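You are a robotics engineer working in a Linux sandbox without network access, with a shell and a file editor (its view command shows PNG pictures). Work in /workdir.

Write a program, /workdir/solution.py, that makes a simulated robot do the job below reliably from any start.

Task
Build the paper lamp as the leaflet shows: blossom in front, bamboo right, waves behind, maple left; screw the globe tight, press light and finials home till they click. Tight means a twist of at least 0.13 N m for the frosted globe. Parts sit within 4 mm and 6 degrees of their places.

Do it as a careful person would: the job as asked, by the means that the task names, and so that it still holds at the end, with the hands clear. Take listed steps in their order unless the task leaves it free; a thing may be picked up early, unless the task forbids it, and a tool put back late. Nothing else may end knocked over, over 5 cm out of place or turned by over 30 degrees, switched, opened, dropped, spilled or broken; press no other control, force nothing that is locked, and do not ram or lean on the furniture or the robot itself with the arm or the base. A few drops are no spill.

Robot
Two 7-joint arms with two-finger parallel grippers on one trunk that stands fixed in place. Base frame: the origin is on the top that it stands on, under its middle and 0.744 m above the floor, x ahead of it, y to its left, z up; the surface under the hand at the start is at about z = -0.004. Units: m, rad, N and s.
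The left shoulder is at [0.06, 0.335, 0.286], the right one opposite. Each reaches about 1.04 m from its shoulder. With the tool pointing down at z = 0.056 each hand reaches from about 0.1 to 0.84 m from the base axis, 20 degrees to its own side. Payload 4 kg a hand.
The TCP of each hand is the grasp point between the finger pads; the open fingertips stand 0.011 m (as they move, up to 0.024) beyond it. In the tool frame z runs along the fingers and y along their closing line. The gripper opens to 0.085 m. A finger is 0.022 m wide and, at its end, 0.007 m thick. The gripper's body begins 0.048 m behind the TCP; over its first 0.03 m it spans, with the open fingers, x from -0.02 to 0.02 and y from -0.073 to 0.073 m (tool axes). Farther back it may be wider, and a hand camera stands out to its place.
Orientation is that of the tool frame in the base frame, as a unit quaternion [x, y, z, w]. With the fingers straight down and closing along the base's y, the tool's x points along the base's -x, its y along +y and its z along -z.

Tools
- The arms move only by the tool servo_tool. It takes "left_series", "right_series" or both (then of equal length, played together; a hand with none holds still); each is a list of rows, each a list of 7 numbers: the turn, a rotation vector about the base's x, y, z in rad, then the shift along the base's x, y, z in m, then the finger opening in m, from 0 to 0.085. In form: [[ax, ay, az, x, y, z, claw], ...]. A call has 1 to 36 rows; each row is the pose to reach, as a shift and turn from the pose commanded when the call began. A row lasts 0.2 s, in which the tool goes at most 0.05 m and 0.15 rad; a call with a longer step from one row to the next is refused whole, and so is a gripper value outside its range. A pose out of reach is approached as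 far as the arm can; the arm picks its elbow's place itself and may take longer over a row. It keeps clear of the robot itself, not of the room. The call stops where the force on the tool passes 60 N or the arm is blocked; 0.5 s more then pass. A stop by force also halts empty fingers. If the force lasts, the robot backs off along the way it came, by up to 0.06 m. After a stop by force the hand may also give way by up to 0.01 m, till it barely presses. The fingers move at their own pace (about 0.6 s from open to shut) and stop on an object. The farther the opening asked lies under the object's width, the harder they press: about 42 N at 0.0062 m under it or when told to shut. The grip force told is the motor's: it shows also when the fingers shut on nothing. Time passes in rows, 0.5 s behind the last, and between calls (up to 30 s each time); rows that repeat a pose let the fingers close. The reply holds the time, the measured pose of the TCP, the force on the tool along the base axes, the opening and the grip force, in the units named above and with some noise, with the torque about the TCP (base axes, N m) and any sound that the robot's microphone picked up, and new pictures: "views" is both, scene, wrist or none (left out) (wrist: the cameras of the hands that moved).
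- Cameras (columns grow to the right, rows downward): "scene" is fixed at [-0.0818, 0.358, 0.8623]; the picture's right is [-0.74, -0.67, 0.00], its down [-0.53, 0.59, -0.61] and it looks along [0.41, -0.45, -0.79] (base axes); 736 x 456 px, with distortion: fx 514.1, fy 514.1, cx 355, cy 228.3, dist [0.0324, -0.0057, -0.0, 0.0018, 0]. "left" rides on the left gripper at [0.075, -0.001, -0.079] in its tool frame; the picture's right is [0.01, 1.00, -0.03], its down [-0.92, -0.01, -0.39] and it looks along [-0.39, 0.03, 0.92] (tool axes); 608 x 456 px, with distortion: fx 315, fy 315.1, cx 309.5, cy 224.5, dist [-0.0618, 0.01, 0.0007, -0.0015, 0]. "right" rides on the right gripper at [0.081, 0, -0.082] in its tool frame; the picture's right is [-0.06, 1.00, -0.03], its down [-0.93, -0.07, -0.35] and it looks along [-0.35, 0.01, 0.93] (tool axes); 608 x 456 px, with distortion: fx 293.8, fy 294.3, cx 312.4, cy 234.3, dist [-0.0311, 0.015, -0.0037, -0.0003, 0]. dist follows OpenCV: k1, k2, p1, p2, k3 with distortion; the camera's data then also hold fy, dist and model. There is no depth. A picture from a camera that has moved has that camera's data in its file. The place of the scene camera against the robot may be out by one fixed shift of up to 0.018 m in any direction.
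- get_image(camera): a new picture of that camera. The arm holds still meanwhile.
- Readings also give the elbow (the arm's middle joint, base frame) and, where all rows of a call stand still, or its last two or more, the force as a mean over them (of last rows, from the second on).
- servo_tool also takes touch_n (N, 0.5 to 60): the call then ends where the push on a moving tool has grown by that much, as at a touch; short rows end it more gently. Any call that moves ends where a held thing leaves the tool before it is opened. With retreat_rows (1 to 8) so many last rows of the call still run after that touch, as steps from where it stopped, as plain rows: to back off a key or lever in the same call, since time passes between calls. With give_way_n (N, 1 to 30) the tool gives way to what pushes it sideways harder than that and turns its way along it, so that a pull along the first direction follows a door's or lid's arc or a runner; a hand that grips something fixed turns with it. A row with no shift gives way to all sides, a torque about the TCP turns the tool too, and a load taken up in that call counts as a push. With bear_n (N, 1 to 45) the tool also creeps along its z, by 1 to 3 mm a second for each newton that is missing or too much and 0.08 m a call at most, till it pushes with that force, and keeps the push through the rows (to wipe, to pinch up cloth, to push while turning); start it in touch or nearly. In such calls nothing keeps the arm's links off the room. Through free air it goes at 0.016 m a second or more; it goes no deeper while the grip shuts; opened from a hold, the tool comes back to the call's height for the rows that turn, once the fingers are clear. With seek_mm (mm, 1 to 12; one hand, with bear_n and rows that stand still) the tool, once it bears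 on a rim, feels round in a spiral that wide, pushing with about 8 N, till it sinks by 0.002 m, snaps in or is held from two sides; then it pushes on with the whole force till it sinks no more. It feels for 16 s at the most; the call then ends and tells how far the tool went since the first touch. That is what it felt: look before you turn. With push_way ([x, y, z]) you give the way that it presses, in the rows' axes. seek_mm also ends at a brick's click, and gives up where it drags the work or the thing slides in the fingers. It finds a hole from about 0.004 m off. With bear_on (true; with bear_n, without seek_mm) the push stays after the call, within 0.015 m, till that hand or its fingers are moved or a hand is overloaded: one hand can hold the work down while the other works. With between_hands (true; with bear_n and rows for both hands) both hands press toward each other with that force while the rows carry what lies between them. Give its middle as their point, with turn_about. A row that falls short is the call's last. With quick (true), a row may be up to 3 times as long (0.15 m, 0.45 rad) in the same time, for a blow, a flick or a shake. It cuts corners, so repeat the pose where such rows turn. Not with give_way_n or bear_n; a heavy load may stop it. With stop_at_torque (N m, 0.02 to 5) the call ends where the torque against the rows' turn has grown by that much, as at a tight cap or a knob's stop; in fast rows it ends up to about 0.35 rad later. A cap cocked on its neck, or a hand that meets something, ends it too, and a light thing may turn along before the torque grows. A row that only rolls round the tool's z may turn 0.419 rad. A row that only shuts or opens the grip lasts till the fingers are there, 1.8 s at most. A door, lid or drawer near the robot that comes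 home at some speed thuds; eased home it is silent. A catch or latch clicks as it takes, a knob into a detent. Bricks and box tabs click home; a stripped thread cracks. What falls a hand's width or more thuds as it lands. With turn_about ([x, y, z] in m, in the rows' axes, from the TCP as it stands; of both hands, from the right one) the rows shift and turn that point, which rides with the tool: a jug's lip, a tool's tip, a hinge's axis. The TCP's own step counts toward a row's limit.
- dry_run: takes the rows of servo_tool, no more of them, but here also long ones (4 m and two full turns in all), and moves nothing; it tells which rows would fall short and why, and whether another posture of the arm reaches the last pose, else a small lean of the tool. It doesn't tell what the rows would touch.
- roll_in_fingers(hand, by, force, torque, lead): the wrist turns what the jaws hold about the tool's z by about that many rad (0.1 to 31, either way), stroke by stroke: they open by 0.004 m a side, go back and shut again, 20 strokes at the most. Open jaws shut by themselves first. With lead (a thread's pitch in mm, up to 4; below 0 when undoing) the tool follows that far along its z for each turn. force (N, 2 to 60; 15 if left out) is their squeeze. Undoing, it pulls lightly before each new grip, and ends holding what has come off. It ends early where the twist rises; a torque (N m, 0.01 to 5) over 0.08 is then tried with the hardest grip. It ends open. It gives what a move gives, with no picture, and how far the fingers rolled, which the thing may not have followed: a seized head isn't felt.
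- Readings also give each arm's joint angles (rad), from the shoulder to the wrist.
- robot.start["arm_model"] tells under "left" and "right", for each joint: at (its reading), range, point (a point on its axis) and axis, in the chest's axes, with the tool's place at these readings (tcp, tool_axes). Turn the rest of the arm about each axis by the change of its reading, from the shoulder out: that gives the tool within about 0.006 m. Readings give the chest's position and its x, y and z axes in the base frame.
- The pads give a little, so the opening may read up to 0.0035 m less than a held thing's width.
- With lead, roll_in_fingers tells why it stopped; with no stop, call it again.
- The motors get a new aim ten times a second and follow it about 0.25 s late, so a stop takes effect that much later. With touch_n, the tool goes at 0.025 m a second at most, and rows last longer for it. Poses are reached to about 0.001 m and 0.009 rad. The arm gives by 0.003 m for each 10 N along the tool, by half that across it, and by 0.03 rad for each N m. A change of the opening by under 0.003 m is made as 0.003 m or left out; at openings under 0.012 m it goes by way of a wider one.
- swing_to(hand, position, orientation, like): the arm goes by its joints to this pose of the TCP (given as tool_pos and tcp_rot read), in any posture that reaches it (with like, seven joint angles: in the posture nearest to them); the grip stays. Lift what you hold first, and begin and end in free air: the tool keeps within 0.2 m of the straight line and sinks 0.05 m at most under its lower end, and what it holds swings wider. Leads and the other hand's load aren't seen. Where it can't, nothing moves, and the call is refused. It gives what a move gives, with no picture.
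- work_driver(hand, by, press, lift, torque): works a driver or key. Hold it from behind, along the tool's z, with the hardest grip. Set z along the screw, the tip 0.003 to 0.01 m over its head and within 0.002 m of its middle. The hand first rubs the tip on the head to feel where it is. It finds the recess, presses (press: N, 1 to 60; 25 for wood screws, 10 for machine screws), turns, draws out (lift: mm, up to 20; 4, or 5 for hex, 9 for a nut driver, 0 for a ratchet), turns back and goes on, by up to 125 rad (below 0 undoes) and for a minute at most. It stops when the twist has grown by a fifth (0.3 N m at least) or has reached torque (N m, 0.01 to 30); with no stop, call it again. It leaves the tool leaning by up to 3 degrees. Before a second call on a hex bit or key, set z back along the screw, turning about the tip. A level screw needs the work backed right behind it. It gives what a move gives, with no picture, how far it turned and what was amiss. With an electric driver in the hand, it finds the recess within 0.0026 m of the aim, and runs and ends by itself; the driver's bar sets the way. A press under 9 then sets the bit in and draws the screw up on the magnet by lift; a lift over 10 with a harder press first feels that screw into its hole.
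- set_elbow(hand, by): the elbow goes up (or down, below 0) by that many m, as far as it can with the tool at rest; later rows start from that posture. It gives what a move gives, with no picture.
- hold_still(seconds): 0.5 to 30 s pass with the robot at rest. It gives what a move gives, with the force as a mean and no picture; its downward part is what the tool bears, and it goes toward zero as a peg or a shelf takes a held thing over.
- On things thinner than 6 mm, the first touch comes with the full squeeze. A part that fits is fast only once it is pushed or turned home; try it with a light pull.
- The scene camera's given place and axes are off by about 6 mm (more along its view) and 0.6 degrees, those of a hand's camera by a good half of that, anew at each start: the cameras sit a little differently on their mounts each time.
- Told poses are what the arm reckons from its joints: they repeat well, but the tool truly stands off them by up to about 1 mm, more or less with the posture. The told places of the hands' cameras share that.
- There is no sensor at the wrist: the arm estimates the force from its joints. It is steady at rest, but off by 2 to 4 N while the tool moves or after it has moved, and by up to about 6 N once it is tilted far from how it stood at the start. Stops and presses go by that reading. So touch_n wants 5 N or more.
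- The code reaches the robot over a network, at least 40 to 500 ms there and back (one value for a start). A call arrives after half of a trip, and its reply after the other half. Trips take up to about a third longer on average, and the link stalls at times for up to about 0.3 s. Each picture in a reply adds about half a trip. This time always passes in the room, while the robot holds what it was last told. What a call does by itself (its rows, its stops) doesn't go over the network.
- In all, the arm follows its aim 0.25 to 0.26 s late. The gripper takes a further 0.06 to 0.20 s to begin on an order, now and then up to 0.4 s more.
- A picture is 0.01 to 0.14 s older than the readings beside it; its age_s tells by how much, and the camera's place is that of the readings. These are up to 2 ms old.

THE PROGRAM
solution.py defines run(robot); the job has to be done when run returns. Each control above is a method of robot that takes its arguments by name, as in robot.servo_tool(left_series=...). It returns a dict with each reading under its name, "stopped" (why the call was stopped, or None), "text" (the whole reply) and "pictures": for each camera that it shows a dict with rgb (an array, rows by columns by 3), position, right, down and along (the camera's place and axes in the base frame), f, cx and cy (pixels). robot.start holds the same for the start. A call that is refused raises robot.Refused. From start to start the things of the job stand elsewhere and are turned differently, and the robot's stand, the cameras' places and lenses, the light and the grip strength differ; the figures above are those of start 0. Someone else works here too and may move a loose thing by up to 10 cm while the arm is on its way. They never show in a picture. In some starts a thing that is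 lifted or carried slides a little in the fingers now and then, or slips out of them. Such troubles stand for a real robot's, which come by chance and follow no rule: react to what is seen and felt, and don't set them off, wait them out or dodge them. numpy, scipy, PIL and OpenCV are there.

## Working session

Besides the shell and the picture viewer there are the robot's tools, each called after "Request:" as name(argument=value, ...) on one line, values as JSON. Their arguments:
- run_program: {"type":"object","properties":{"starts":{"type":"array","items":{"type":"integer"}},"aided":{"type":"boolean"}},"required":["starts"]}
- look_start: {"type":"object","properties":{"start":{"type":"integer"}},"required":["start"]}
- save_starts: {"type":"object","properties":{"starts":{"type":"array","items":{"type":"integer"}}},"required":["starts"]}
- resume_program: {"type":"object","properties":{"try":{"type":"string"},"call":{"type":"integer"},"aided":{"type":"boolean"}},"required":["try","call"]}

Start 0 reads:
time: 0.0
left_tool_pos: [0.438, 0.1394, 0.3296]
left_tcp_rot: [0.0, 1.0, 0.0, -0.001]
left_ft_force: [0.0, 0.0, 0.0]
left_moment: [0.0, 0.0, 0.0]
left_grip_width: 0.0852
left_finger_force: 0.1
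left_joint angles: [-0.005, 0.346, -0.674, 1.445, 0.215, 1.428, 2.471]
left_elbow: [0.198, 0.3379, 0.6829]
right_tool_pos: [0.4879, -0.239, 0.3283]
right_tcp_rot: [0.0, 1.0, 0.0, 0.0]
right_ft_force: [0.0, 0.0, 0.0]
right_moment: [0.0, 0.0, 0.0]
right_grip_width: 0.0852
right_finger_force: 0.2
right_joint angles: [-0.368, 0.438, -0.897, 1.4, 0.34, 1.464, 2.623]
right_elbow: [0.22, -0.4, 0.6691]
chest position: [-0.0001, 0.0001, 0.2858]
chest axes: [[1.0, 0.0004, 0.0], [-0.0004, 1.0, 0.0], [0.0, 0.0, 1.0]]
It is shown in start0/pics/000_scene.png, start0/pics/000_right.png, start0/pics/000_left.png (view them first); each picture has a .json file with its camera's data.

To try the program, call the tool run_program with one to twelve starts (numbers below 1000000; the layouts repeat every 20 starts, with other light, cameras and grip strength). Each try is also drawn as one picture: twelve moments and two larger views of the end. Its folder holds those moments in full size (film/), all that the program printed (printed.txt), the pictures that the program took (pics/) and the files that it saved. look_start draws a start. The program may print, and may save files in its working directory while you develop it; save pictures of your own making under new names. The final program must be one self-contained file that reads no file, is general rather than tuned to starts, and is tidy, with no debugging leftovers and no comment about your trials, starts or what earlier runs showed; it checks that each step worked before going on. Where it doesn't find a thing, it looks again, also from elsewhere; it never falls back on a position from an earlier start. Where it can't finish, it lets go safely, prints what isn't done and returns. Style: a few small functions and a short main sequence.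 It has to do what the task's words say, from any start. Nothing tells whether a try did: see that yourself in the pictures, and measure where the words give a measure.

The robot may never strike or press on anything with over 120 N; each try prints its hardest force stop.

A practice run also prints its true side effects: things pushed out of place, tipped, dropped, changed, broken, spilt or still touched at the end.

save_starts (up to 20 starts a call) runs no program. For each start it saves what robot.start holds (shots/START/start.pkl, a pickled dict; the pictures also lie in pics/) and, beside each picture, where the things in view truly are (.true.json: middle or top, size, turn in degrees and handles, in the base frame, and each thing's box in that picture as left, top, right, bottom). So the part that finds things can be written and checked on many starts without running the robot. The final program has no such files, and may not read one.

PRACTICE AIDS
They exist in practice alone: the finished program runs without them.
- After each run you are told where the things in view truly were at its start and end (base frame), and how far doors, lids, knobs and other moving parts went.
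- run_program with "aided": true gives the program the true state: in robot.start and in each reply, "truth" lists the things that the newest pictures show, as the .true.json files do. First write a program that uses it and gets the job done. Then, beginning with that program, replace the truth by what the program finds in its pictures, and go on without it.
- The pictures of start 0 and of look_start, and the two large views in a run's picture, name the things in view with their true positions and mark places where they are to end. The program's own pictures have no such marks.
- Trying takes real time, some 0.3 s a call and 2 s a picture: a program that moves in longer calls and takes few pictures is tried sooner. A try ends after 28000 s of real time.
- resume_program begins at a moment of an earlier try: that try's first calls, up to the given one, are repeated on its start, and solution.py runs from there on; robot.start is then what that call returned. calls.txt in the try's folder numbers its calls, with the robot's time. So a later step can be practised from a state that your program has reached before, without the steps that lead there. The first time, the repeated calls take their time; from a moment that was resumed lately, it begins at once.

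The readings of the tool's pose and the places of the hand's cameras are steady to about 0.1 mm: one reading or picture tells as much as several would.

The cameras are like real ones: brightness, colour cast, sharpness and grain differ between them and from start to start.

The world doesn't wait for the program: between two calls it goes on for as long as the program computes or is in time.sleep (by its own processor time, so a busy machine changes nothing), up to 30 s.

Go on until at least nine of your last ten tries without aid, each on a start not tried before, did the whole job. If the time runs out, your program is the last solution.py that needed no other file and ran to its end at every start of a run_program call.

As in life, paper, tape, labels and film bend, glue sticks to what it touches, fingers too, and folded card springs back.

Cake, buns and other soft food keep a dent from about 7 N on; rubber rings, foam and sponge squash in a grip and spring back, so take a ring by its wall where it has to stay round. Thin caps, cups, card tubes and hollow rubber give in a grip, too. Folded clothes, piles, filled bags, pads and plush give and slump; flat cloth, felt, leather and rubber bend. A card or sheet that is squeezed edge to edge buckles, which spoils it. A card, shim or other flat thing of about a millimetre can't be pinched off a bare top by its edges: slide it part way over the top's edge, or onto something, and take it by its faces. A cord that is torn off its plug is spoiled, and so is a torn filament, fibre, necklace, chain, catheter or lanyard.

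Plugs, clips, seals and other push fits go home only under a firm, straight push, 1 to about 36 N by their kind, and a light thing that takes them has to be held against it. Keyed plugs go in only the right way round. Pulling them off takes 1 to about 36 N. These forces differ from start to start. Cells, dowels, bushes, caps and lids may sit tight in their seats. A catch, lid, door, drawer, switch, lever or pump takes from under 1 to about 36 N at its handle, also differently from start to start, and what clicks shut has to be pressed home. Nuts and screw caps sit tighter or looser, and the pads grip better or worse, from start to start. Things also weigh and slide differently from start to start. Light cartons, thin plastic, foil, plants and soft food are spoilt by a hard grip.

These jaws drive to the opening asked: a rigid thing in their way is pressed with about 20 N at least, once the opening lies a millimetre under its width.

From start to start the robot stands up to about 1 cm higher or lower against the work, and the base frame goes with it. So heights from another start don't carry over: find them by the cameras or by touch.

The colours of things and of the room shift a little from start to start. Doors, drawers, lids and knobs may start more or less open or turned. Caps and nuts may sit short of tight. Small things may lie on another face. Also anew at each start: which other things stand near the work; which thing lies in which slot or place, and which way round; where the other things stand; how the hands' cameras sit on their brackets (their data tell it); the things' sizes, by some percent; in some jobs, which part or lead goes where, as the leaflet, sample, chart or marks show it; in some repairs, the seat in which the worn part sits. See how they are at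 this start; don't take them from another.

```bash
cd /workdir && ls -laR . | head -50 && cat start0/pics/*.json; nproc; free -g; python3 --version
```

```text
.:
total 16
drwxr-xr-x  4 agent agent 4096 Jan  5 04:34 .
drwxr-xr-x 22 root  root  4096 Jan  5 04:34 ..
drwxr-xr-x  2 agent agent 4096 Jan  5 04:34 pics
drwxr-xr-x  3 agent agent 4096 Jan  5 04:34 start0

./pics:
total 8
drwxr-xr-x 2 agent agent 4096 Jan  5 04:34 .
drwxr-xr-x 4 agent agent 4096 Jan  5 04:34 ..

./start0:
total 12
drwxr-xr-x 3 agent agent 4096 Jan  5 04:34 .
drwxr-xr-x 4 agent agent 4096 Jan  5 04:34 ..
drwxr-xr-x 2 agent agent 4096 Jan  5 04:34 pics

./start0/pics:
total 1368
drwxr-xr-x 2 agent agent   4096 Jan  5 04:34 .
drwxr-xr-x 3 agent agent   4096 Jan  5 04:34 ..
-rw-r--r-- 1 agent agent    275 Jan  1  1970 000_left.json
-rw-r--r-- 1 agent agent 452006 Jan  1  1970 000_left.png
-rw-r--r-- 1 agent agent    274 Jan  1  1970 000_right.json
-rw-r--r-- 1 agent agent 398470 Jan  1  1970 000_right.png
-rw-r--r-- 1 agent agent    273 Jan  1  1970 000_scene.json
-rw-r--r-- 1 agent agent 522604 Jan  1  1970 000_scene.png
{"position": [0.3632, 0.1376, 0.4097], "right": [-0.0051, 0.9994, 0.0338], "down": [0.9226, -0.0084, 0.3857], "along": [0.3858, 0.0332, -0.922], "f": 315.0, "cx": 309.5, "cy": 224.5, "fy": 315.1, "dist": [-0.0618, 0.01, 0.0007, -0.0015, 0], "model": "radial", "age_s": 0.109}{"position": [0.4064, -0.24, 0.41], "right": [0.0611, 0.9975, 0.0342], "down": [0.9336, -0.0693, 0.3516], "along": [0.3531, 0.0105, -0.9355], "f": 293.8, "cx": 312.4, "cy": 234.3, "fy": 294.3, "dist": [-0.0311, 0.015, -0.0037, -0.0003, 0], "model": "radial", "age_s": 0.104}{"position": [-0.0818, 0.358, 0.8623], "right": [-0.74, -0.6726, 0.0], "down": [-0.5338, 0.5873, -0.6084], "along": [0.4092, -0.4502, -0.7936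], "f": 514.1, "cx": 355.0, "cy": 228.3, "fy": 514.1, "dist": [0.0324, -0.0057, -0.0, 0.0018, 0], "model": "radial", "age_s": 0.097}2
               total        used        free      shared  buff/cache   available
Mem:               3           0           3           0           0           3
Swap:              0           0           0
Python 3.13.15
```

View /workdir/start0/pics/000_scene.png

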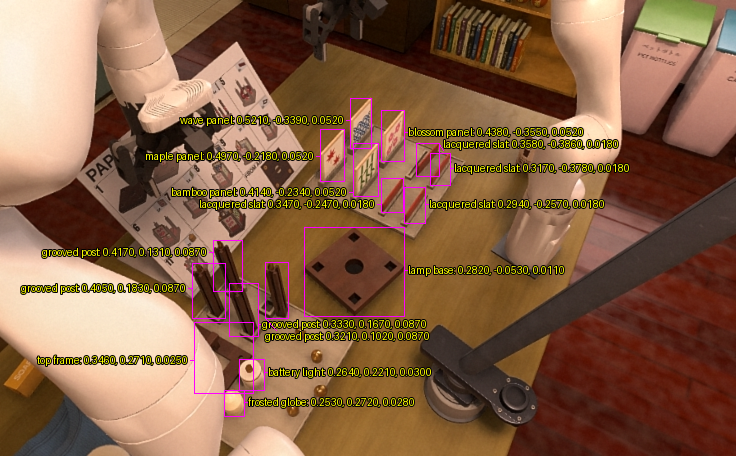

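View /workdir/start0/pics/000_right.png

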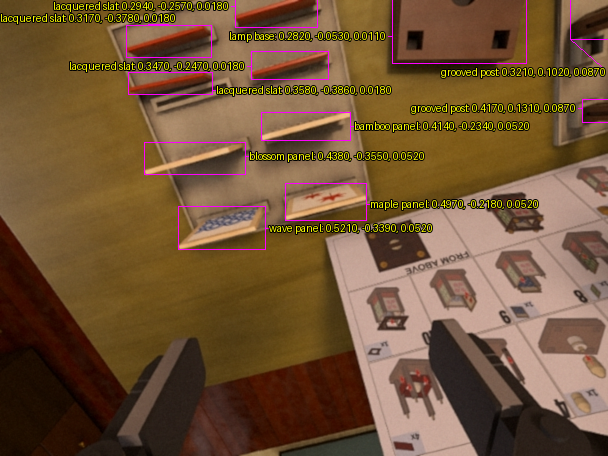

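View /workdir/start0/pics/000_left.png

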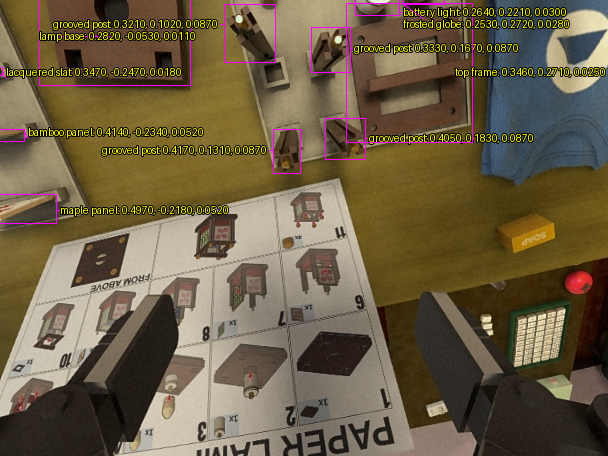

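Request:
save_starts(starts=[0,1,2,3,4,5,6,7,8,9,10,11,12,13,14,15,16,17,18,19])

```text
shots/0: start.pkl, pics/000_scene.true.json, pics/000_right.true.json, pics/000_left.true.json
shots/1: start.pkl, pics/000_scene.true.json, pics/000_right.true.json, pics/000_left.true.json
shots/2: start.pkl, pics/000_scene.true.json, pics/000_right.true.json, pics/000_left.true.json
shots/3: start.pkl, pics/000_scene.true.json, pics/000_right.true.json, pics/000_left.true.json
shots/4: start.pkl, pics/000_scene.true.json, pics/000_right.true.json, pics/000_left.true.json
shots/5: start.pkl, pics/000_scene.true.json, pics/000_right.true.json, pics/000_left.true.json
shots/6: start.pkl, pics/000_scene.true.json, pics/000_right.true.json, pics/000_left.true.json
shots/7: start.pkl, pics/000_scene.true.json, pics/000_right.true.json, pics/000_left.true.json
shots/8: start.pkl, pics/000_scene.true.json, pics/000_right.true.json, pics/000_left.true.json
shots/9: start.pkl, pics/000_scene.true.json, pics/000_right.true.json, pics/000_left.true.json
shots/10: start.pkl, pics/000_scene.true.json, pics/000_right.true.json, pics/000_left.true.json
shots/11: start.pkl, pics/000_scene.true.json, pics/000_right.true.json, pics/000_left.true.json
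shots/12: start.pkl, pics/000_scene.true.json, pics/000_right.true.json, pics/000_left.true.json
shots/13: start.pkl, pics/000_scene.true.json, pics/000_right.true.json, pics/000_left.true.json
shots/14: start.pkl, pics/000_scene.true.json, pics/000_right.true.json, pics/000_left.true.json
shots/15: start.pkl, pics/000_scene.true.json, pics/000_right.true.json, pics/000_left.true.json
shots/16: start.pkl, pics/000_scene.true.json, pics/000_right.true.json, pics/000_left.true.json
shots/17: start.pkl, pics/000_scene.true.json, pics/000_right.true.json, pics/000_left.true.json
shots/18: start.pkl, pics/000_scene.true.json, pics/000_right.true.json, pics/000_left.true.json
shots/19: start.pkl, pics/000_scene.true.json, pics/000_right.true.json, pics/000_left.true.json
```

```bash
cd /workdir && ls -R shots | head -40; cat shots/0/pics/*scene*.true.json
```

```text
shots:
0
1
10
11
12
13
14
15
16
17
18
19
2
3
4
5
6
7
8
9

shots/0:
pics
start.pkl

shots/0/pics:
000_left.json
000_left.png
000_left.true.json
000_right.json
000_right.png
000_right.true.json
000_scene.json
000_scene.png
000_scene.true.json

shots/1:
pics
start.pkl
{"time_s": 0.0, "things": [{"name": "lamp base", "centre": [0.282, -0.053, 0.011], "size": [0.137, 0.137, 0.03], "yaw": -92.0, "tilt": 0, "foot_top_z": [-0.004, 0.026], "box": [304, 227, 404, 316]}, {"name": "grooved post", "centre": [0.405, 0.183, 0.087], "size": [0.018, 0.018, 0.17], "yaw": 103.0, "tilt": 0, "foot_top_z": [0.002, 0.172], "box": [192, 263, 225, 318]}, {"name": "grooved post", "centre": [0.417, 0.131, 0.087], "size": [0.018, 0.018, 0.17], "yaw": 103.0, "tilt": 0, "foot_top_z": [0.002, 0.172], "box": [213, 240, 242, 291]}, {"name": "grooved post", "centre": [0.333, 0.167, 0.087], "size": [0.018, 0.018, 0.17], "yaw": 103.0, "tilt": 0, "foot_top_z":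 [0.002, 0.172], "box": [229, 283, 258, 336]}, {"name": "grooved post", "centre": [0.321, 0.102, 0.087], "size": [0.018, 0.018, 0.17], "yaw": 121.0, "tilt": 0, "foot_top_z": [0.002, 0.172], "box": [265, 262, 288, 318]}, {"name": "lacquered slat", "centre": [0.317, -0.378, 0.018], "size": [0.088, 0.004, 0.032], "yaw": 101.0, "tilt": 0, "foot_top_z": [0.002, 0.034], "box": [430, 153, 450, 185]}, {"name": "blossom panel", "centre": [0.438, -0.355, 0.052], "size": [0.088, 0.004, 0.1], "yaw": -79.0, "tilt": 0, "foot_top_z": [0.002, 0.102], "box": [381, 110, 404, 161]}, {"name": "lacquered slat", "centre": [0.294, -0.257, 0.018], "size": [0.088, 0.004, 0.032], "yaw": 101.0, "tilt": 0, "foot_top_z": [0.002, 0.034], "box": [404, 187, 425, 223]}, {"name": "bamboo panel", "centre": [0.414, -0.234, 0.052], "size": [0.088, 0.004, 0.1], "yaw": 101.0, "tilt": 2, "foot_top_z": [0.002, 0.102], "box": [353, 143, 378, 196]}, {"name": "lacquered slat", "centre": [0.358, -0.386, 0.018], "size": [0.088, 0.004, 0.032], "yaw": 97.0, "tilt": 0, "foot_top_z": [0.002, 0.034], "box": [416, 143, 439, 176]}, {"name": "wave panel", "centre": [0.521, -0.339, 0.052], "size": [0.088, 0.004, 0.1], "yaw": -79.0, "tilt": 0, "foot_top_z": [0.002, 0.102], "box": [350, 98, 371, 148]}, {"name": "lacquered slat", "centre": [0.347, -0.247, 0.018], "size": [0.088, 0.004, 0.032], "yaw": -79.0, "tilt": 0, "foot_top_z": [0.002, 0.034], "box": [381, 178, 403, 212]}, {"name": "maple panel", "centre": [0.497, -0.218, 0.052], "size": [0.088, 0.004, 0.1], "yaw": 101.0, "tilt": 2, "foot_top_z": [0.002, 0.102], "box": [320, 129, 344, 181]}, {"name": "top frame", "centre": [0.346, 0.271, 0.025], "size": [0.127, 0.127, 0.046], "yaw": 103.0, "tilt": 0, "foot_top_z": [0.002, 0.048], "box": [194, 322, 253, 393]}, {"name": "battery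 light", "centre": [0.264, 0.221, 0.03], "size": [0.036, 0.036, 0.056], "yaw": 90.0, "tilt": 0, "foot_top_z": [0.002, 0.059], "box": [239, 359, 264, 390]}, {"name": "frosted globe", "centre": [0.253, 0.272, 0.028], "size": [0.034, 0.034, 0.052], "yaw": 166.0, "tilt": 0, "foot_top_z": [0.002, 0.054], "box": [224, 390, 244, 416]}]}
```

```bash
cd /workdir && cat > /tmp/a.py <<'E'
import json,pickle,numpy as np
d=pickle.load(open('shots/0/start.pkl','rb'))
for k,v in d.items():
    if k=='pictures':
        for c,p in v.items(): print(c,{a:(b if a!='rgb' else b.shape) for a,b in p.items()})
    else: print(k,repr(v))
for s in range(20):
    T={}
    for c in ('scene','left','right'):
        j=json.load(open(f'shots/{s}/pics/000_{c}.true.json'))
        for t in j['things']: T[(t['name'],tuple(t['centre']))]=t
    print('---',s)
    if s<4:
      for k in sorted(T):
        t=T[k]; print({a:b for a,b in t.items() if a!='box'})
E
python3 /tmp/a.py; pip list 2>/dev/null
```

```text
stopped None
text 'time: 0.0\nleft_tool_pos: [0.438, 0.1394, 0.3296]\nleft_tcp_rot: [0.0, 1.0, 0.0, -0.001]\nleft_ft_force: [0.0, 0.0, 0.0]\nleft_moment: [0.0, 0.0, 0.0]\nleft_grip_width: 0.0852\nleft_finger_force: 0.1\nleft_joint angles: [-0.005, 0.346, -0.674, 1.445, 0.215, 1.428, 2.471]\nleft_elbow: [0.198, 0.3379, 0.6829]\nright_tool_pos: [0.4879, -0.239, 0.3283]\nright_tcp_rot: [0.0, 1.0, 0.0, 0.0]\nright_ft_force: [0.0, 0.0, 0.0]\nright_moment: [0.0, 0.0, 0.0]\nright_grip_width: 0.0852\nright_finger_force: 0.2\nright_joint angles: [-0.368, 0.438, -0.897, 1.4, 0.34, 1.464, 2.623]\nright_elbow: [0.22, -0.4, 0.6691]\nchest position: [-0.0001, 0.0001, 0.2858]\nchest axes: [[1.0, 0.0004, 0.0], [-0.0004, 1.0, 0.0], [0.0, 0.0, 1.0]]'
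time 0.0
left_tool_pos [0.438, 0.1394, 0.3296]
left_tcp_rot [0.0, 1.0, 0.0, -0.001]
left_ft_force [0.0, 0.0, 0.0]
left_moment [0.0, 0.0, 0.0]
left_grip_width 0.0852
left_finger_force 0.1
left_joint angles [-0.005, 0.346, -0.674, 1.445, 0.215, 1.428, 2.471]
left_elbow [0.198, 0.3379, 0.6829]
right_tool_pos [0.4879, -0.239, 0.3283]
right_tcp_rot [0.0, 1.0, 0.0, 0.0]
right_ft_force [0.0, 0.0, 0.0]
right_moment [0.0, 0.0, 0.0]
right_grip_width 0.0852
right_finger_force 0.2
right_joint angles [-0.368, 0.438, -0.897, 1.4, 0.34, 1.464, 2.623]
right_elbow [0.22, -0.4, 0.6691]
chest position [-0.0001, 0.0001, 0.2858]
chest axes [[1.0, 0.0004, 0.0], [-0.0004, 1.0, 0.0], [0.0, 0.0, 1.0]]
scene {'position': array([-0.0818,  0.358 ,  0.8623]), 'right': array([-0.74  , -0.6726,  0.    ]), 'down': array([-0.5338,  0.5873, -0.6084]), 'along': array([ 0.4092, -0.4502, -0.7936]), 'f': 514.1, 'cx': 355.0, 'cy': 228.3, 'fy': 514.1, 'dist': array([ 0.0324, -0.0057, -0.    ,  0.0018,  0.    ]), 'model': 'radial', 'age_s': 0.097, 'rgb': (456, 736, 3)}
right {'position': array([ 0.4064, -0.24  ,  0.41  ]), 'right': array([0.0611, 0.9975, 0.0342]), 'down': array([ 0.9336, -0.0693,  0.3516]), 'along': array([ 0.3531,  0.0105, -0.9355]), 'f': 293.8, 'cx': 312.4, 'cy': 234.3, 'fy': 294.3, 'dist': array([-0.0311,  0.015 , -0.0037, -0.0003,  0.    ]), 'model': 'radial', 'age_s': 0.104, 'rgb': (456, 608, 3)}
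left {'position': array([0.3632, 0.1376, 0.4097]), 'right': array([-0.0051,  0.9994,  0.0338]), 'down': array([ 0.9226, -0.0084,  0.3857]), 'along': array([ 0.3858,  0.0332, -0.922 ]), 'f': 315.0, 'cx': 309.5, 'cy': 224.5, 'fy': 315.1, 'dist': array([-0.0618,  0.01  ,  0.0007, -0.0015,  0.    ]), 'model': 'radial', 'age_s': 0.109, 'rgb': (456, 608, 3)}
arm_model {'left': {'at': [-0.00524, 0.34523, -0.67335, 1.44513, 0.21415, 1.42698, 2.47191], 'range': [[-3.05433, 3.05433], [-2.19911, 2.19911], [-3.05433, 3.05433], [0.03491, 2.53073], [-3.05433, 3.05433], [-2.04204, 2.04204], [-3.05433, 3.05433]], 'point': [[0.06, 0.33, -0.1283], [0.06, 0.3354, 0.0], [0.1311, 0.3421, 0.198], [0.1986, 0.3375, 0.3973], [0.3565, 0.2044, 0.3686], [0.4385, 0.1391, 0.3533], [0.4382, 0.139, 0.1858]], 'axis': [[0.0, 0.0, -1.0], [-0.0052, 1.0, 0.0], [0.3384, 0.0018, 0.941], [0.5827, 0.7848, -0.211], [0.7755, -0.6147, -0.1444], [0.6211, 0.7837, -0.0007], [-0.0013, 0.0001, -1.0]], 'slides': [False, False, False, False, False, False, False], 'tcp': [0.438, 0.139, 0.0438], 'tool_axes': [[-1.0, 0.0005, 0.0013], [0.0005, 1.0, 0.0001], [-0.0013, 0.0001, -1.0]]}, 'right': {'at': [-0.36757, 0.43773, -0.8978, 1.39993, 0.34034, 1.46468, 2.62288], 'range': [[-3.05433, 3.05433], [-2.19911, 2.19911], [-3.05433, 3.05433], [0.03491, 2.53073], [-3.05433, 3.05433], [-2.04204, 2.04204], [-3.05433, 3.05433]], 'point': [[0.06, -0.33, -0.1283], [0.0581, -0.335, 0.0], [0.139, -0.373, 0.1906], [0.2195, -0.3997, 0.3832], [0.3966, -0.2916, 0.3632], [0.488, -0.2392, 0.3519], [0.4879, -0.2392, 0.1844]], 'axis': [[0.0, 0.0, 1.0], [0.3594, 0.9332, 0.0], [-0.3956, 0.1524, -0.9057], [-0.4369, 0.8362, 0.3315], [-0.8633, -0.4933, 0.1064], [-0.4961, 0.8682, -0.0005], [0.0001, 0.0007, 1.0]], 'slides': [False, False, False, False, False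, False, False], 'tcp': [0.4879, -0.2392, 0.0424], 'tool_axes': [[-1.0, -0.0004, 0.0001], [-0.0004, 1.0, -0.0007], [-0.0001, -0.0007, -1.0]]}}
--- 0
{'name': 'bamboo panel', 'centre': [0.414, -0.234, 0.052], 'size': [0.088, 0.004, 0.1], 'yaw': 101.0, 'tilt': 2, 'foot_top_z': [0.002, 0.102]}
{'name': 'battery light', 'centre': [0.264, 0.221, 0.03], 'size': [0.036, 0.036, 0.056], 'yaw': 90.0, 'tilt': 0, 'foot_top_z': [0.002, 0.059]}
{'name': 'blossom panel', 'centre': [0.438, -0.355, 0.052], 'size': [0.088, 0.004, 0.1], 'yaw': -79.0, 'tilt': 0, 'foot_top_z': [0.002, 0.102]}
{'name': 'frosted globe', 'centre': [0.253, 0.272, 0.028], 'size': [0.034, 0.034, 0.052], 'yaw': 166.0, 'tilt': 0, 'foot_top_z': [0.002, 0.054]}
{'name': 'grooved post', 'centre': [0.321, 0.102, 0.087], 'size': [0.018, 0.018, 0.17], 'yaw': 121.0, 'tilt': 0, 'foot_top_z': [0.002, 0.172]}
{'name': 'grooved post', 'centre': [0.333, 0.167, 0.087], 'size': [0.018, 0.018, 0.17], 'yaw': 103.0, 'tilt': 0, 'foot_top_z': [0.002, 0.172]}
{'name': 'grooved post', 'centre': [0.405, 0.183, 0.087], 'size': [0.018, 0.018, 0.17], 'yaw': 103.0, 'tilt': 0, 'foot_top_z': [0.002, 0.172]}
{'name': 'grooved post', 'centre': [0.417, 0.131, 0.087], 'size': [0.018, 0.018, 0.17], 'yaw': 103.0, 'tilt': 0, 'foot_top_z': [0.002, 0.172]}
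{'name': 'lacquered slat', 'centre': [0.294, -0.257, 0.018], 'size': [0.088, 0.004, 0.032], 'yaw': 101.0, 'tilt': 0, 'foot_top_z': [0.002, 0.034]}
{'name': 'lacquered slat', 'centre': [0.317, -0.378, 0.018], 'size': [0.088, 0.004, 0.032], 'yaw': 101.0, 'tilt': 0, 'foot_top_z': [0.002, 0.034]}
{'name': 'lacquered slat', 'centre': [0.347, -0.247, 0.018], 'size': [0.088, 0.004, 0.032], 'yaw': -79.0, 'tilt': 0, 'foot_top_z': [0.002, 0.034]}
{'name': 'lacquered slat', 'centre': [0.358, -0.386, 0.018], 'size': [0.088, 0.004, 0.032], 'yaw': 97.0, 'tilt': 0, 'foot_top_z': [0.002, 0.034]}
{'name': 'lamp base', 'centre': [0.282, -0.053, 0.011], 'size': [0.137, 0.137, 0.03], 'yaw': -92.0, 'tilt': 0, 'foot_top_z': [-0.004, 0.026]}
{'name': 'maple panel', 'centre': [0.497, -0.218, 0.052], 'size': [0.088, 0.004, 0.1], 'yaw': 101.0, 'tilt': 2, 'foot_top_z': [0.002, 0.102]}
{'name': 'top frame', 'centre': [0.346, 0.271, 0.025], 'size': [0.127, 0.127, 0.046], 'yaw': 103.0, 'tilt': 0, 'foot_top_z': [0.002, 0.048]}
{'name': 'wave panel', 'centre': [0.521, -0.339, 0.052], 'size': [0.088, 0.004, 0.1], 'yaw': -79.0, 'tilt': 0, 'foot_top_z': [0.002, 0.102]}
--- 1
{'name': 'bamboo panel', 'centre': [0.41, -0.134, 0.047], 'size': [0.084, 0.004, 0.096], 'yaw': -68.0, 'tilt': 0, 'foot_top_z': [-0.001, 0.095]}
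{'name': 'battery light', 'centre': [0.269, 0.342, 0.026], 'size': [0.034, 0.034, 0.054], 'yaw': -47.0, 'tilt': 0, 'foot_top_z': [-0.001, 0.053]}
{'name': 'blossom panel', 'centre': [0.453, -0.243, 0.047], 'size': [0.084, 0.004, 0.096], 'yaw': -68.0, 'tilt': 0, 'foot_top_z': [-0.001, 0.095]}
{'name': 'frosted globe', 'centre': [0.273, 0.2, 0.015], 'size': [0.032, 0.032, 0.049], 'yaw': -69.0, 'tilt': 92, 'foot_top_z': [-0.002, 0.032]}
{'name': 'grooved post', 'centre': [0.354, 0.217, 0.08], 'size': [0.017, 0.017, 0.163], 'yaw': 97.0, 'tilt': 0, 'foot_top_z': [-0.001, 0.162]}
{'name': 'grooved post', 'centre': [0.361, 0.165, 0.08], 'size': [0.017, 0.017, 0.163], 'yaw': 97.0, 'tilt': 0, 'foot_top_z': [-0.001, 0.162]}
{'name': 'grooved post', 'centre': [0.425, 0.226, 0.08], 'size': [0.017, 0.017, 0.163], 'yaw': 97.0, 'tilt': 0, 'foot_top_z': [-0.001, 0.162]}
{'name': 'grooved post', 'centre': [0.431, 0.174, 0.08], 'size': [0.017, 0.017, 0.163], 'yaw': 97.0, 'tilt': 0, 'foot_top_z': [-0.001, 0.162]}
{'name': 'lacquered slat', 'centre': [0.299, -0.178, 0.014], 'size': [0.084, 0.004, 0.03], 'yaw': 112.0, 'tilt': 0, 'foot_top_z': [-0.001, 0.029]}
{'name': 'lacquered slat', 'centre': [0.343, -0.287, 0.014], 'size': [0.084, 0.004, 0.03], 'yaw': 112.0, 'tilt': 0, 'foot_top_z': [-0.001, 0.029]}
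{'name': 'lacquered slat', 'centre': [0.348, -0.158, 0.014], 'size': [0.084, 0.004, 0.03], 'yaw': 112.0, 'tilt': 0, 'foot_top_z': [-0.001, 0.029]}
{'name': 'lacquered slat', 'centre': [0.406, -0.263, 0.014], 'size': [0.084, 0.004, 0.03], 'yaw': 108.0, 'tilt': 0, 'foot_top_z': [-0.001, 0.029]}
{'name': 'lamp base', 'centre': [0.283, 0.028, 0.007], 'size': [0.131, 0.131, 0.028], 'yaw': -93.0, 'tilt': 0, 'foot_top_z': [-0.007, 0.022]}
{'name': 'maple panel', 'centre': [0.484, -0.104, 0.047], 'size': [0.084, 0.004, 0.096], 'yaw': -68.0, 'tilt': 0, 'foot_top_z': [-0.001, 0.095]}
{'name': 'top frame', 'centre': [0.376, 0.315, 0.021], 'size': [0.121, 0.121, 0.044], 'yaw': 96.0, 'tilt': 0, 'foot_top_z': [-0.001, 0.042]}
{'name': 'wave panel', 'centre': [0.528, -0.213, 0.047], 'size': [0.084, 0.004, 0.096], 'yaw': -68.0, 'tilt': 0, 'foot_top_z': [-0.001, 0.095]}
--- 2
{'name': 'bamboo panel', 'centre': [0.363, -0.259, 0.049], 'size': [0.084, 0.004, 0.096], 'yaw': -82.0, 'tilt': 0, 'foot_top_z': [0.001, 0.097]}
{'name': 'battery light', 'centre': [0.263, 0.062, 0.018], 'size': [0.034, 0.034, 0.054], 'yaw': 100.0, 'tilt': 90, 'foot_top_z': [0.001, 0.035]}
{'name': 'blossom panel', 'centre': [0.379, -0.376, 0.049], 'size': [0.084, 0.004, 0.096], 'yaw': -82.0, 'tilt': 0, 'foot_top_z': [0.001, 0.097]}
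{'name': 'frosted globe', 'centre': [0.258, 0.171, 0.017], 'size': [0.032, 0.032, 0.049], 'yaw': -131.0, 'tilt': 92, 'foot_top_z': [0.0, 0.034]}
{'name': 'grooved post', 'centre': [0.335, 0.019, 0.083], 'size': [0.017, 0.017, 0.164], 'yaw': 88.0, 'tilt': 0, 'foot_top_z': [0.001, 0.165]}
{'name': 'grooved post', 'centre': [0.337, 0.071, 0.083], 'size': [0.017, 0.017, 0.164], 'yaw': 88.0, 'tilt': 0, 'foot_top_z': [0.001, 0.165]}
{'name': 'grooved post', 'centre': [0.407, 0.017, 0.083], 'size': [0.017, 0.017, 0.164], 'yaw': 88.0, 'tilt': 0, 'foot_top_z': [0.001, 0.165]}
{'name': 'grooved post', 'centre': [0.408, 0.069, 0.083], 'size': [0.017, 0.017, 0.164], 'yaw': 88.0, 'tilt': 0, 'foot_top_z': [0.001, 0.165]}
{'name': 'lacquered slat', 'centre': [0.228, -0.268, 0.016], 'size': [0.084, 0.004, 0.03], 'yaw': 97.0, 'tilt': 0, 'foot_top_z': [0.001, 0.031]}
{'name': 'lacquered slat', 'centre': [0.269, -0.273, 0.016], 'size': [0.084, 0.004, 0.03], 'yaw': 116.0, 'tilt': 0, 'foot_top_z': [0.001, 0.031]}
{'name': 'lacquered slat', 'centre': [0.277, -0.381, 0.016], 'size': [0.084, 0.004, 0.03], 'yaw': 96.0, 'tilt': 0, 'foot_top_z': [0.001, 0.031]}
{'name': 'lacquered slat', 'centre': [0.313, -0.385, 0.016], 'size': [0.084, 0.004, 0.03], 'yaw': 98.0, 'tilt': 0, 'foot_top_z': [0.001, 0.031]}
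{'name': 'lamp base', 'centre': [0.259, -0.101, 0.009], 'size': [0.131, 0.131, 0.029], 'yaw': -83.0, 'tilt': 0, 'foot_top_z': [-0.005, 0.024]}
{'name': 'maple panel', 'centre': [0.442, -0.249, 0.049], 'size': [0.084, 0.004, 0.096], 'yaw': 98.0, 'tilt': 1, 'foot_top_z': [0.001, 0.097]}
{'name': 'top frame', 'centre': [0.374, 0.165, 0.023], 'size': [0.122, 0.122, 0.044], 'yaw': -90.0, 'tilt': 0, 'foot_top_z': [0.001, 0.045]}
{'name': 'wave panel', 'centre': [0.46, -0.365, 0.049], 'size': [0.084, 0.004, 0.096], 'yaw': -82.0, 'tilt': 0, 'foot_top_z': [0.001, 0.097]}
--- 3
{'name': 'bamboo panel', 'centre': [0.399, -0.248, 0.059], 'size': [0.094, 0.005, 0.107], 'yaw': -93.0, 'tilt': 0, 'foot_top_z': [0.006, 0.113]}
{'name': 'battery light', 'centre': [0.369, 0.245, 0.025], 'size': [0.038, 0.038, 0.06], 'yaw': -60.0, 'tilt': 90, 'foot_top_z': [0.006, 0.044]}
{'name': 'blossom panel', 'centre': [0.392, -0.379, 0.059], 'size': [0.094, 0.005, 0.107], 'yaw': -93.0, 'tilt': 0, 'foot_top_z': [0.006, 0.113]}
{'name': 'frosted globe', 'centre': [0.353, 0.14, 0.024], 'size': [0.036, 0.036, 0.055], 'yaw': 77.0, 'tilt': 92, 'foot_top_z': [0.005, 0.043]}
{'name': 'grooved post', 'centre': [0.43, 0.056, 0.097], 'size': [0.019, 0.019, 0.182], 'yaw': 87.0, 'tilt': 0, 'foot_top_z': [0.006, 0.188]}
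{'name': 'grooved post', 'centre': [0.432, 0.114, 0.097], 'size': [0.019, 0.019, 0.182], 'yaw': 87.0, 'tilt': 0, 'foot_top_z': [0.006, 0.188]}
{'name': 'grooved post', 'centre': [0.509, 0.052, 0.097], 'size': [0.019, 0.019, 0.182], 'yaw': 87.0, 'tilt': 0, 'foot_top_z': [0.006, 0.188]}
{'name': 'grooved post', 'centre': [0.512, 0.11, 0.097], 'size': [0.019, 0.019, 0.182], 'yaw': 87.0, 'tilt': 0, 'foot_top_z': [0.006, 0.188]}
{'name': 'lacquered slat', 'centre': [0.243, -0.379, 0.023], 'size': [0.094, 0.005, 0.034], 'yaw': 89.0, 'tilt': 0, 'foot_top_z': [0.006, 0.04]}
{'name': 'lacquered slat', 'centre': [0.267, -0.242, 0.023], 'size': [0.094, 0.005, 0.034], 'yaw': 87.0, 'tilt': 0, 'foot_top_z': [0.006, 0.04]}
{'name': 'lacquered slat', 'centre': [0.307, -0.389, 0.023], 'size': [0.094, 0.005, 0.034], 'yaw': 87.0, 'tilt': 0, 'foot_top_z': [0.006, 0.04]}
{'name': 'lacquered slat', 'centre': [0.312, -0.246, 0.023], 'size': [0.094, 0.005, 0.034], 'yaw': 89.0, 'tilt': 0, 'foot_top_z': [0.006, 0.04]}
{'name': 'lamp base', 'centre': [0.331, -0.07, 0.016], 'size': [0.146, 0.146, 0.032], 'yaw': -89.0, 'tilt': 0, 'foot_top_z': [0.0, 0.031]}
{'name': 'maple panel', 'centre': [0.488, -0.253, 0.059], 'size': [0.094, 0.005, 0.107], 'yaw': -93.0, 'tilt': 0, 'foot_top_z': [0.006, 0.113]}
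{'name': 'top frame', 'centre': [0.478, 0.223, 0.03], 'size': [0.135, 0.135, 0.049], 'yaw': 87.0, 'tilt': 0, 'foot_top_z': [0.006, 0.055]}
{'name': 'wave panel', 'centre': [0.482, -0.384, 0.059], 'size': [0.094, 0.005, 0.107], 'yaw': -93.0, 'tilt': 0, 'foot_top_z': [0.006, 0.113]}
--- 4
--- 5
--- 6
--- 7
--- 8
--- 9
--- 10
--- 11
--- 12
--- 13
--- 14
--- 15
--- 16
--- 17
--- 18
--- 19
```

```bash
cd /workdir && mkdir -p v && cat > /tmp/m.py <<'E'
import cv2,numpy as np
for k in range(0,20,4):
    ims=[cv2.imread(f'shots/{s}/pics/000_scene.png') for s in range(k,k+4)]
    cv2.imwrite(f'v/scene{k}.jpg',np.vstack([np.hstack(ims[:2]),np.hstack(ims[2:])]))
E
python3 /tmp/m.py
```

```text
(no output)
```

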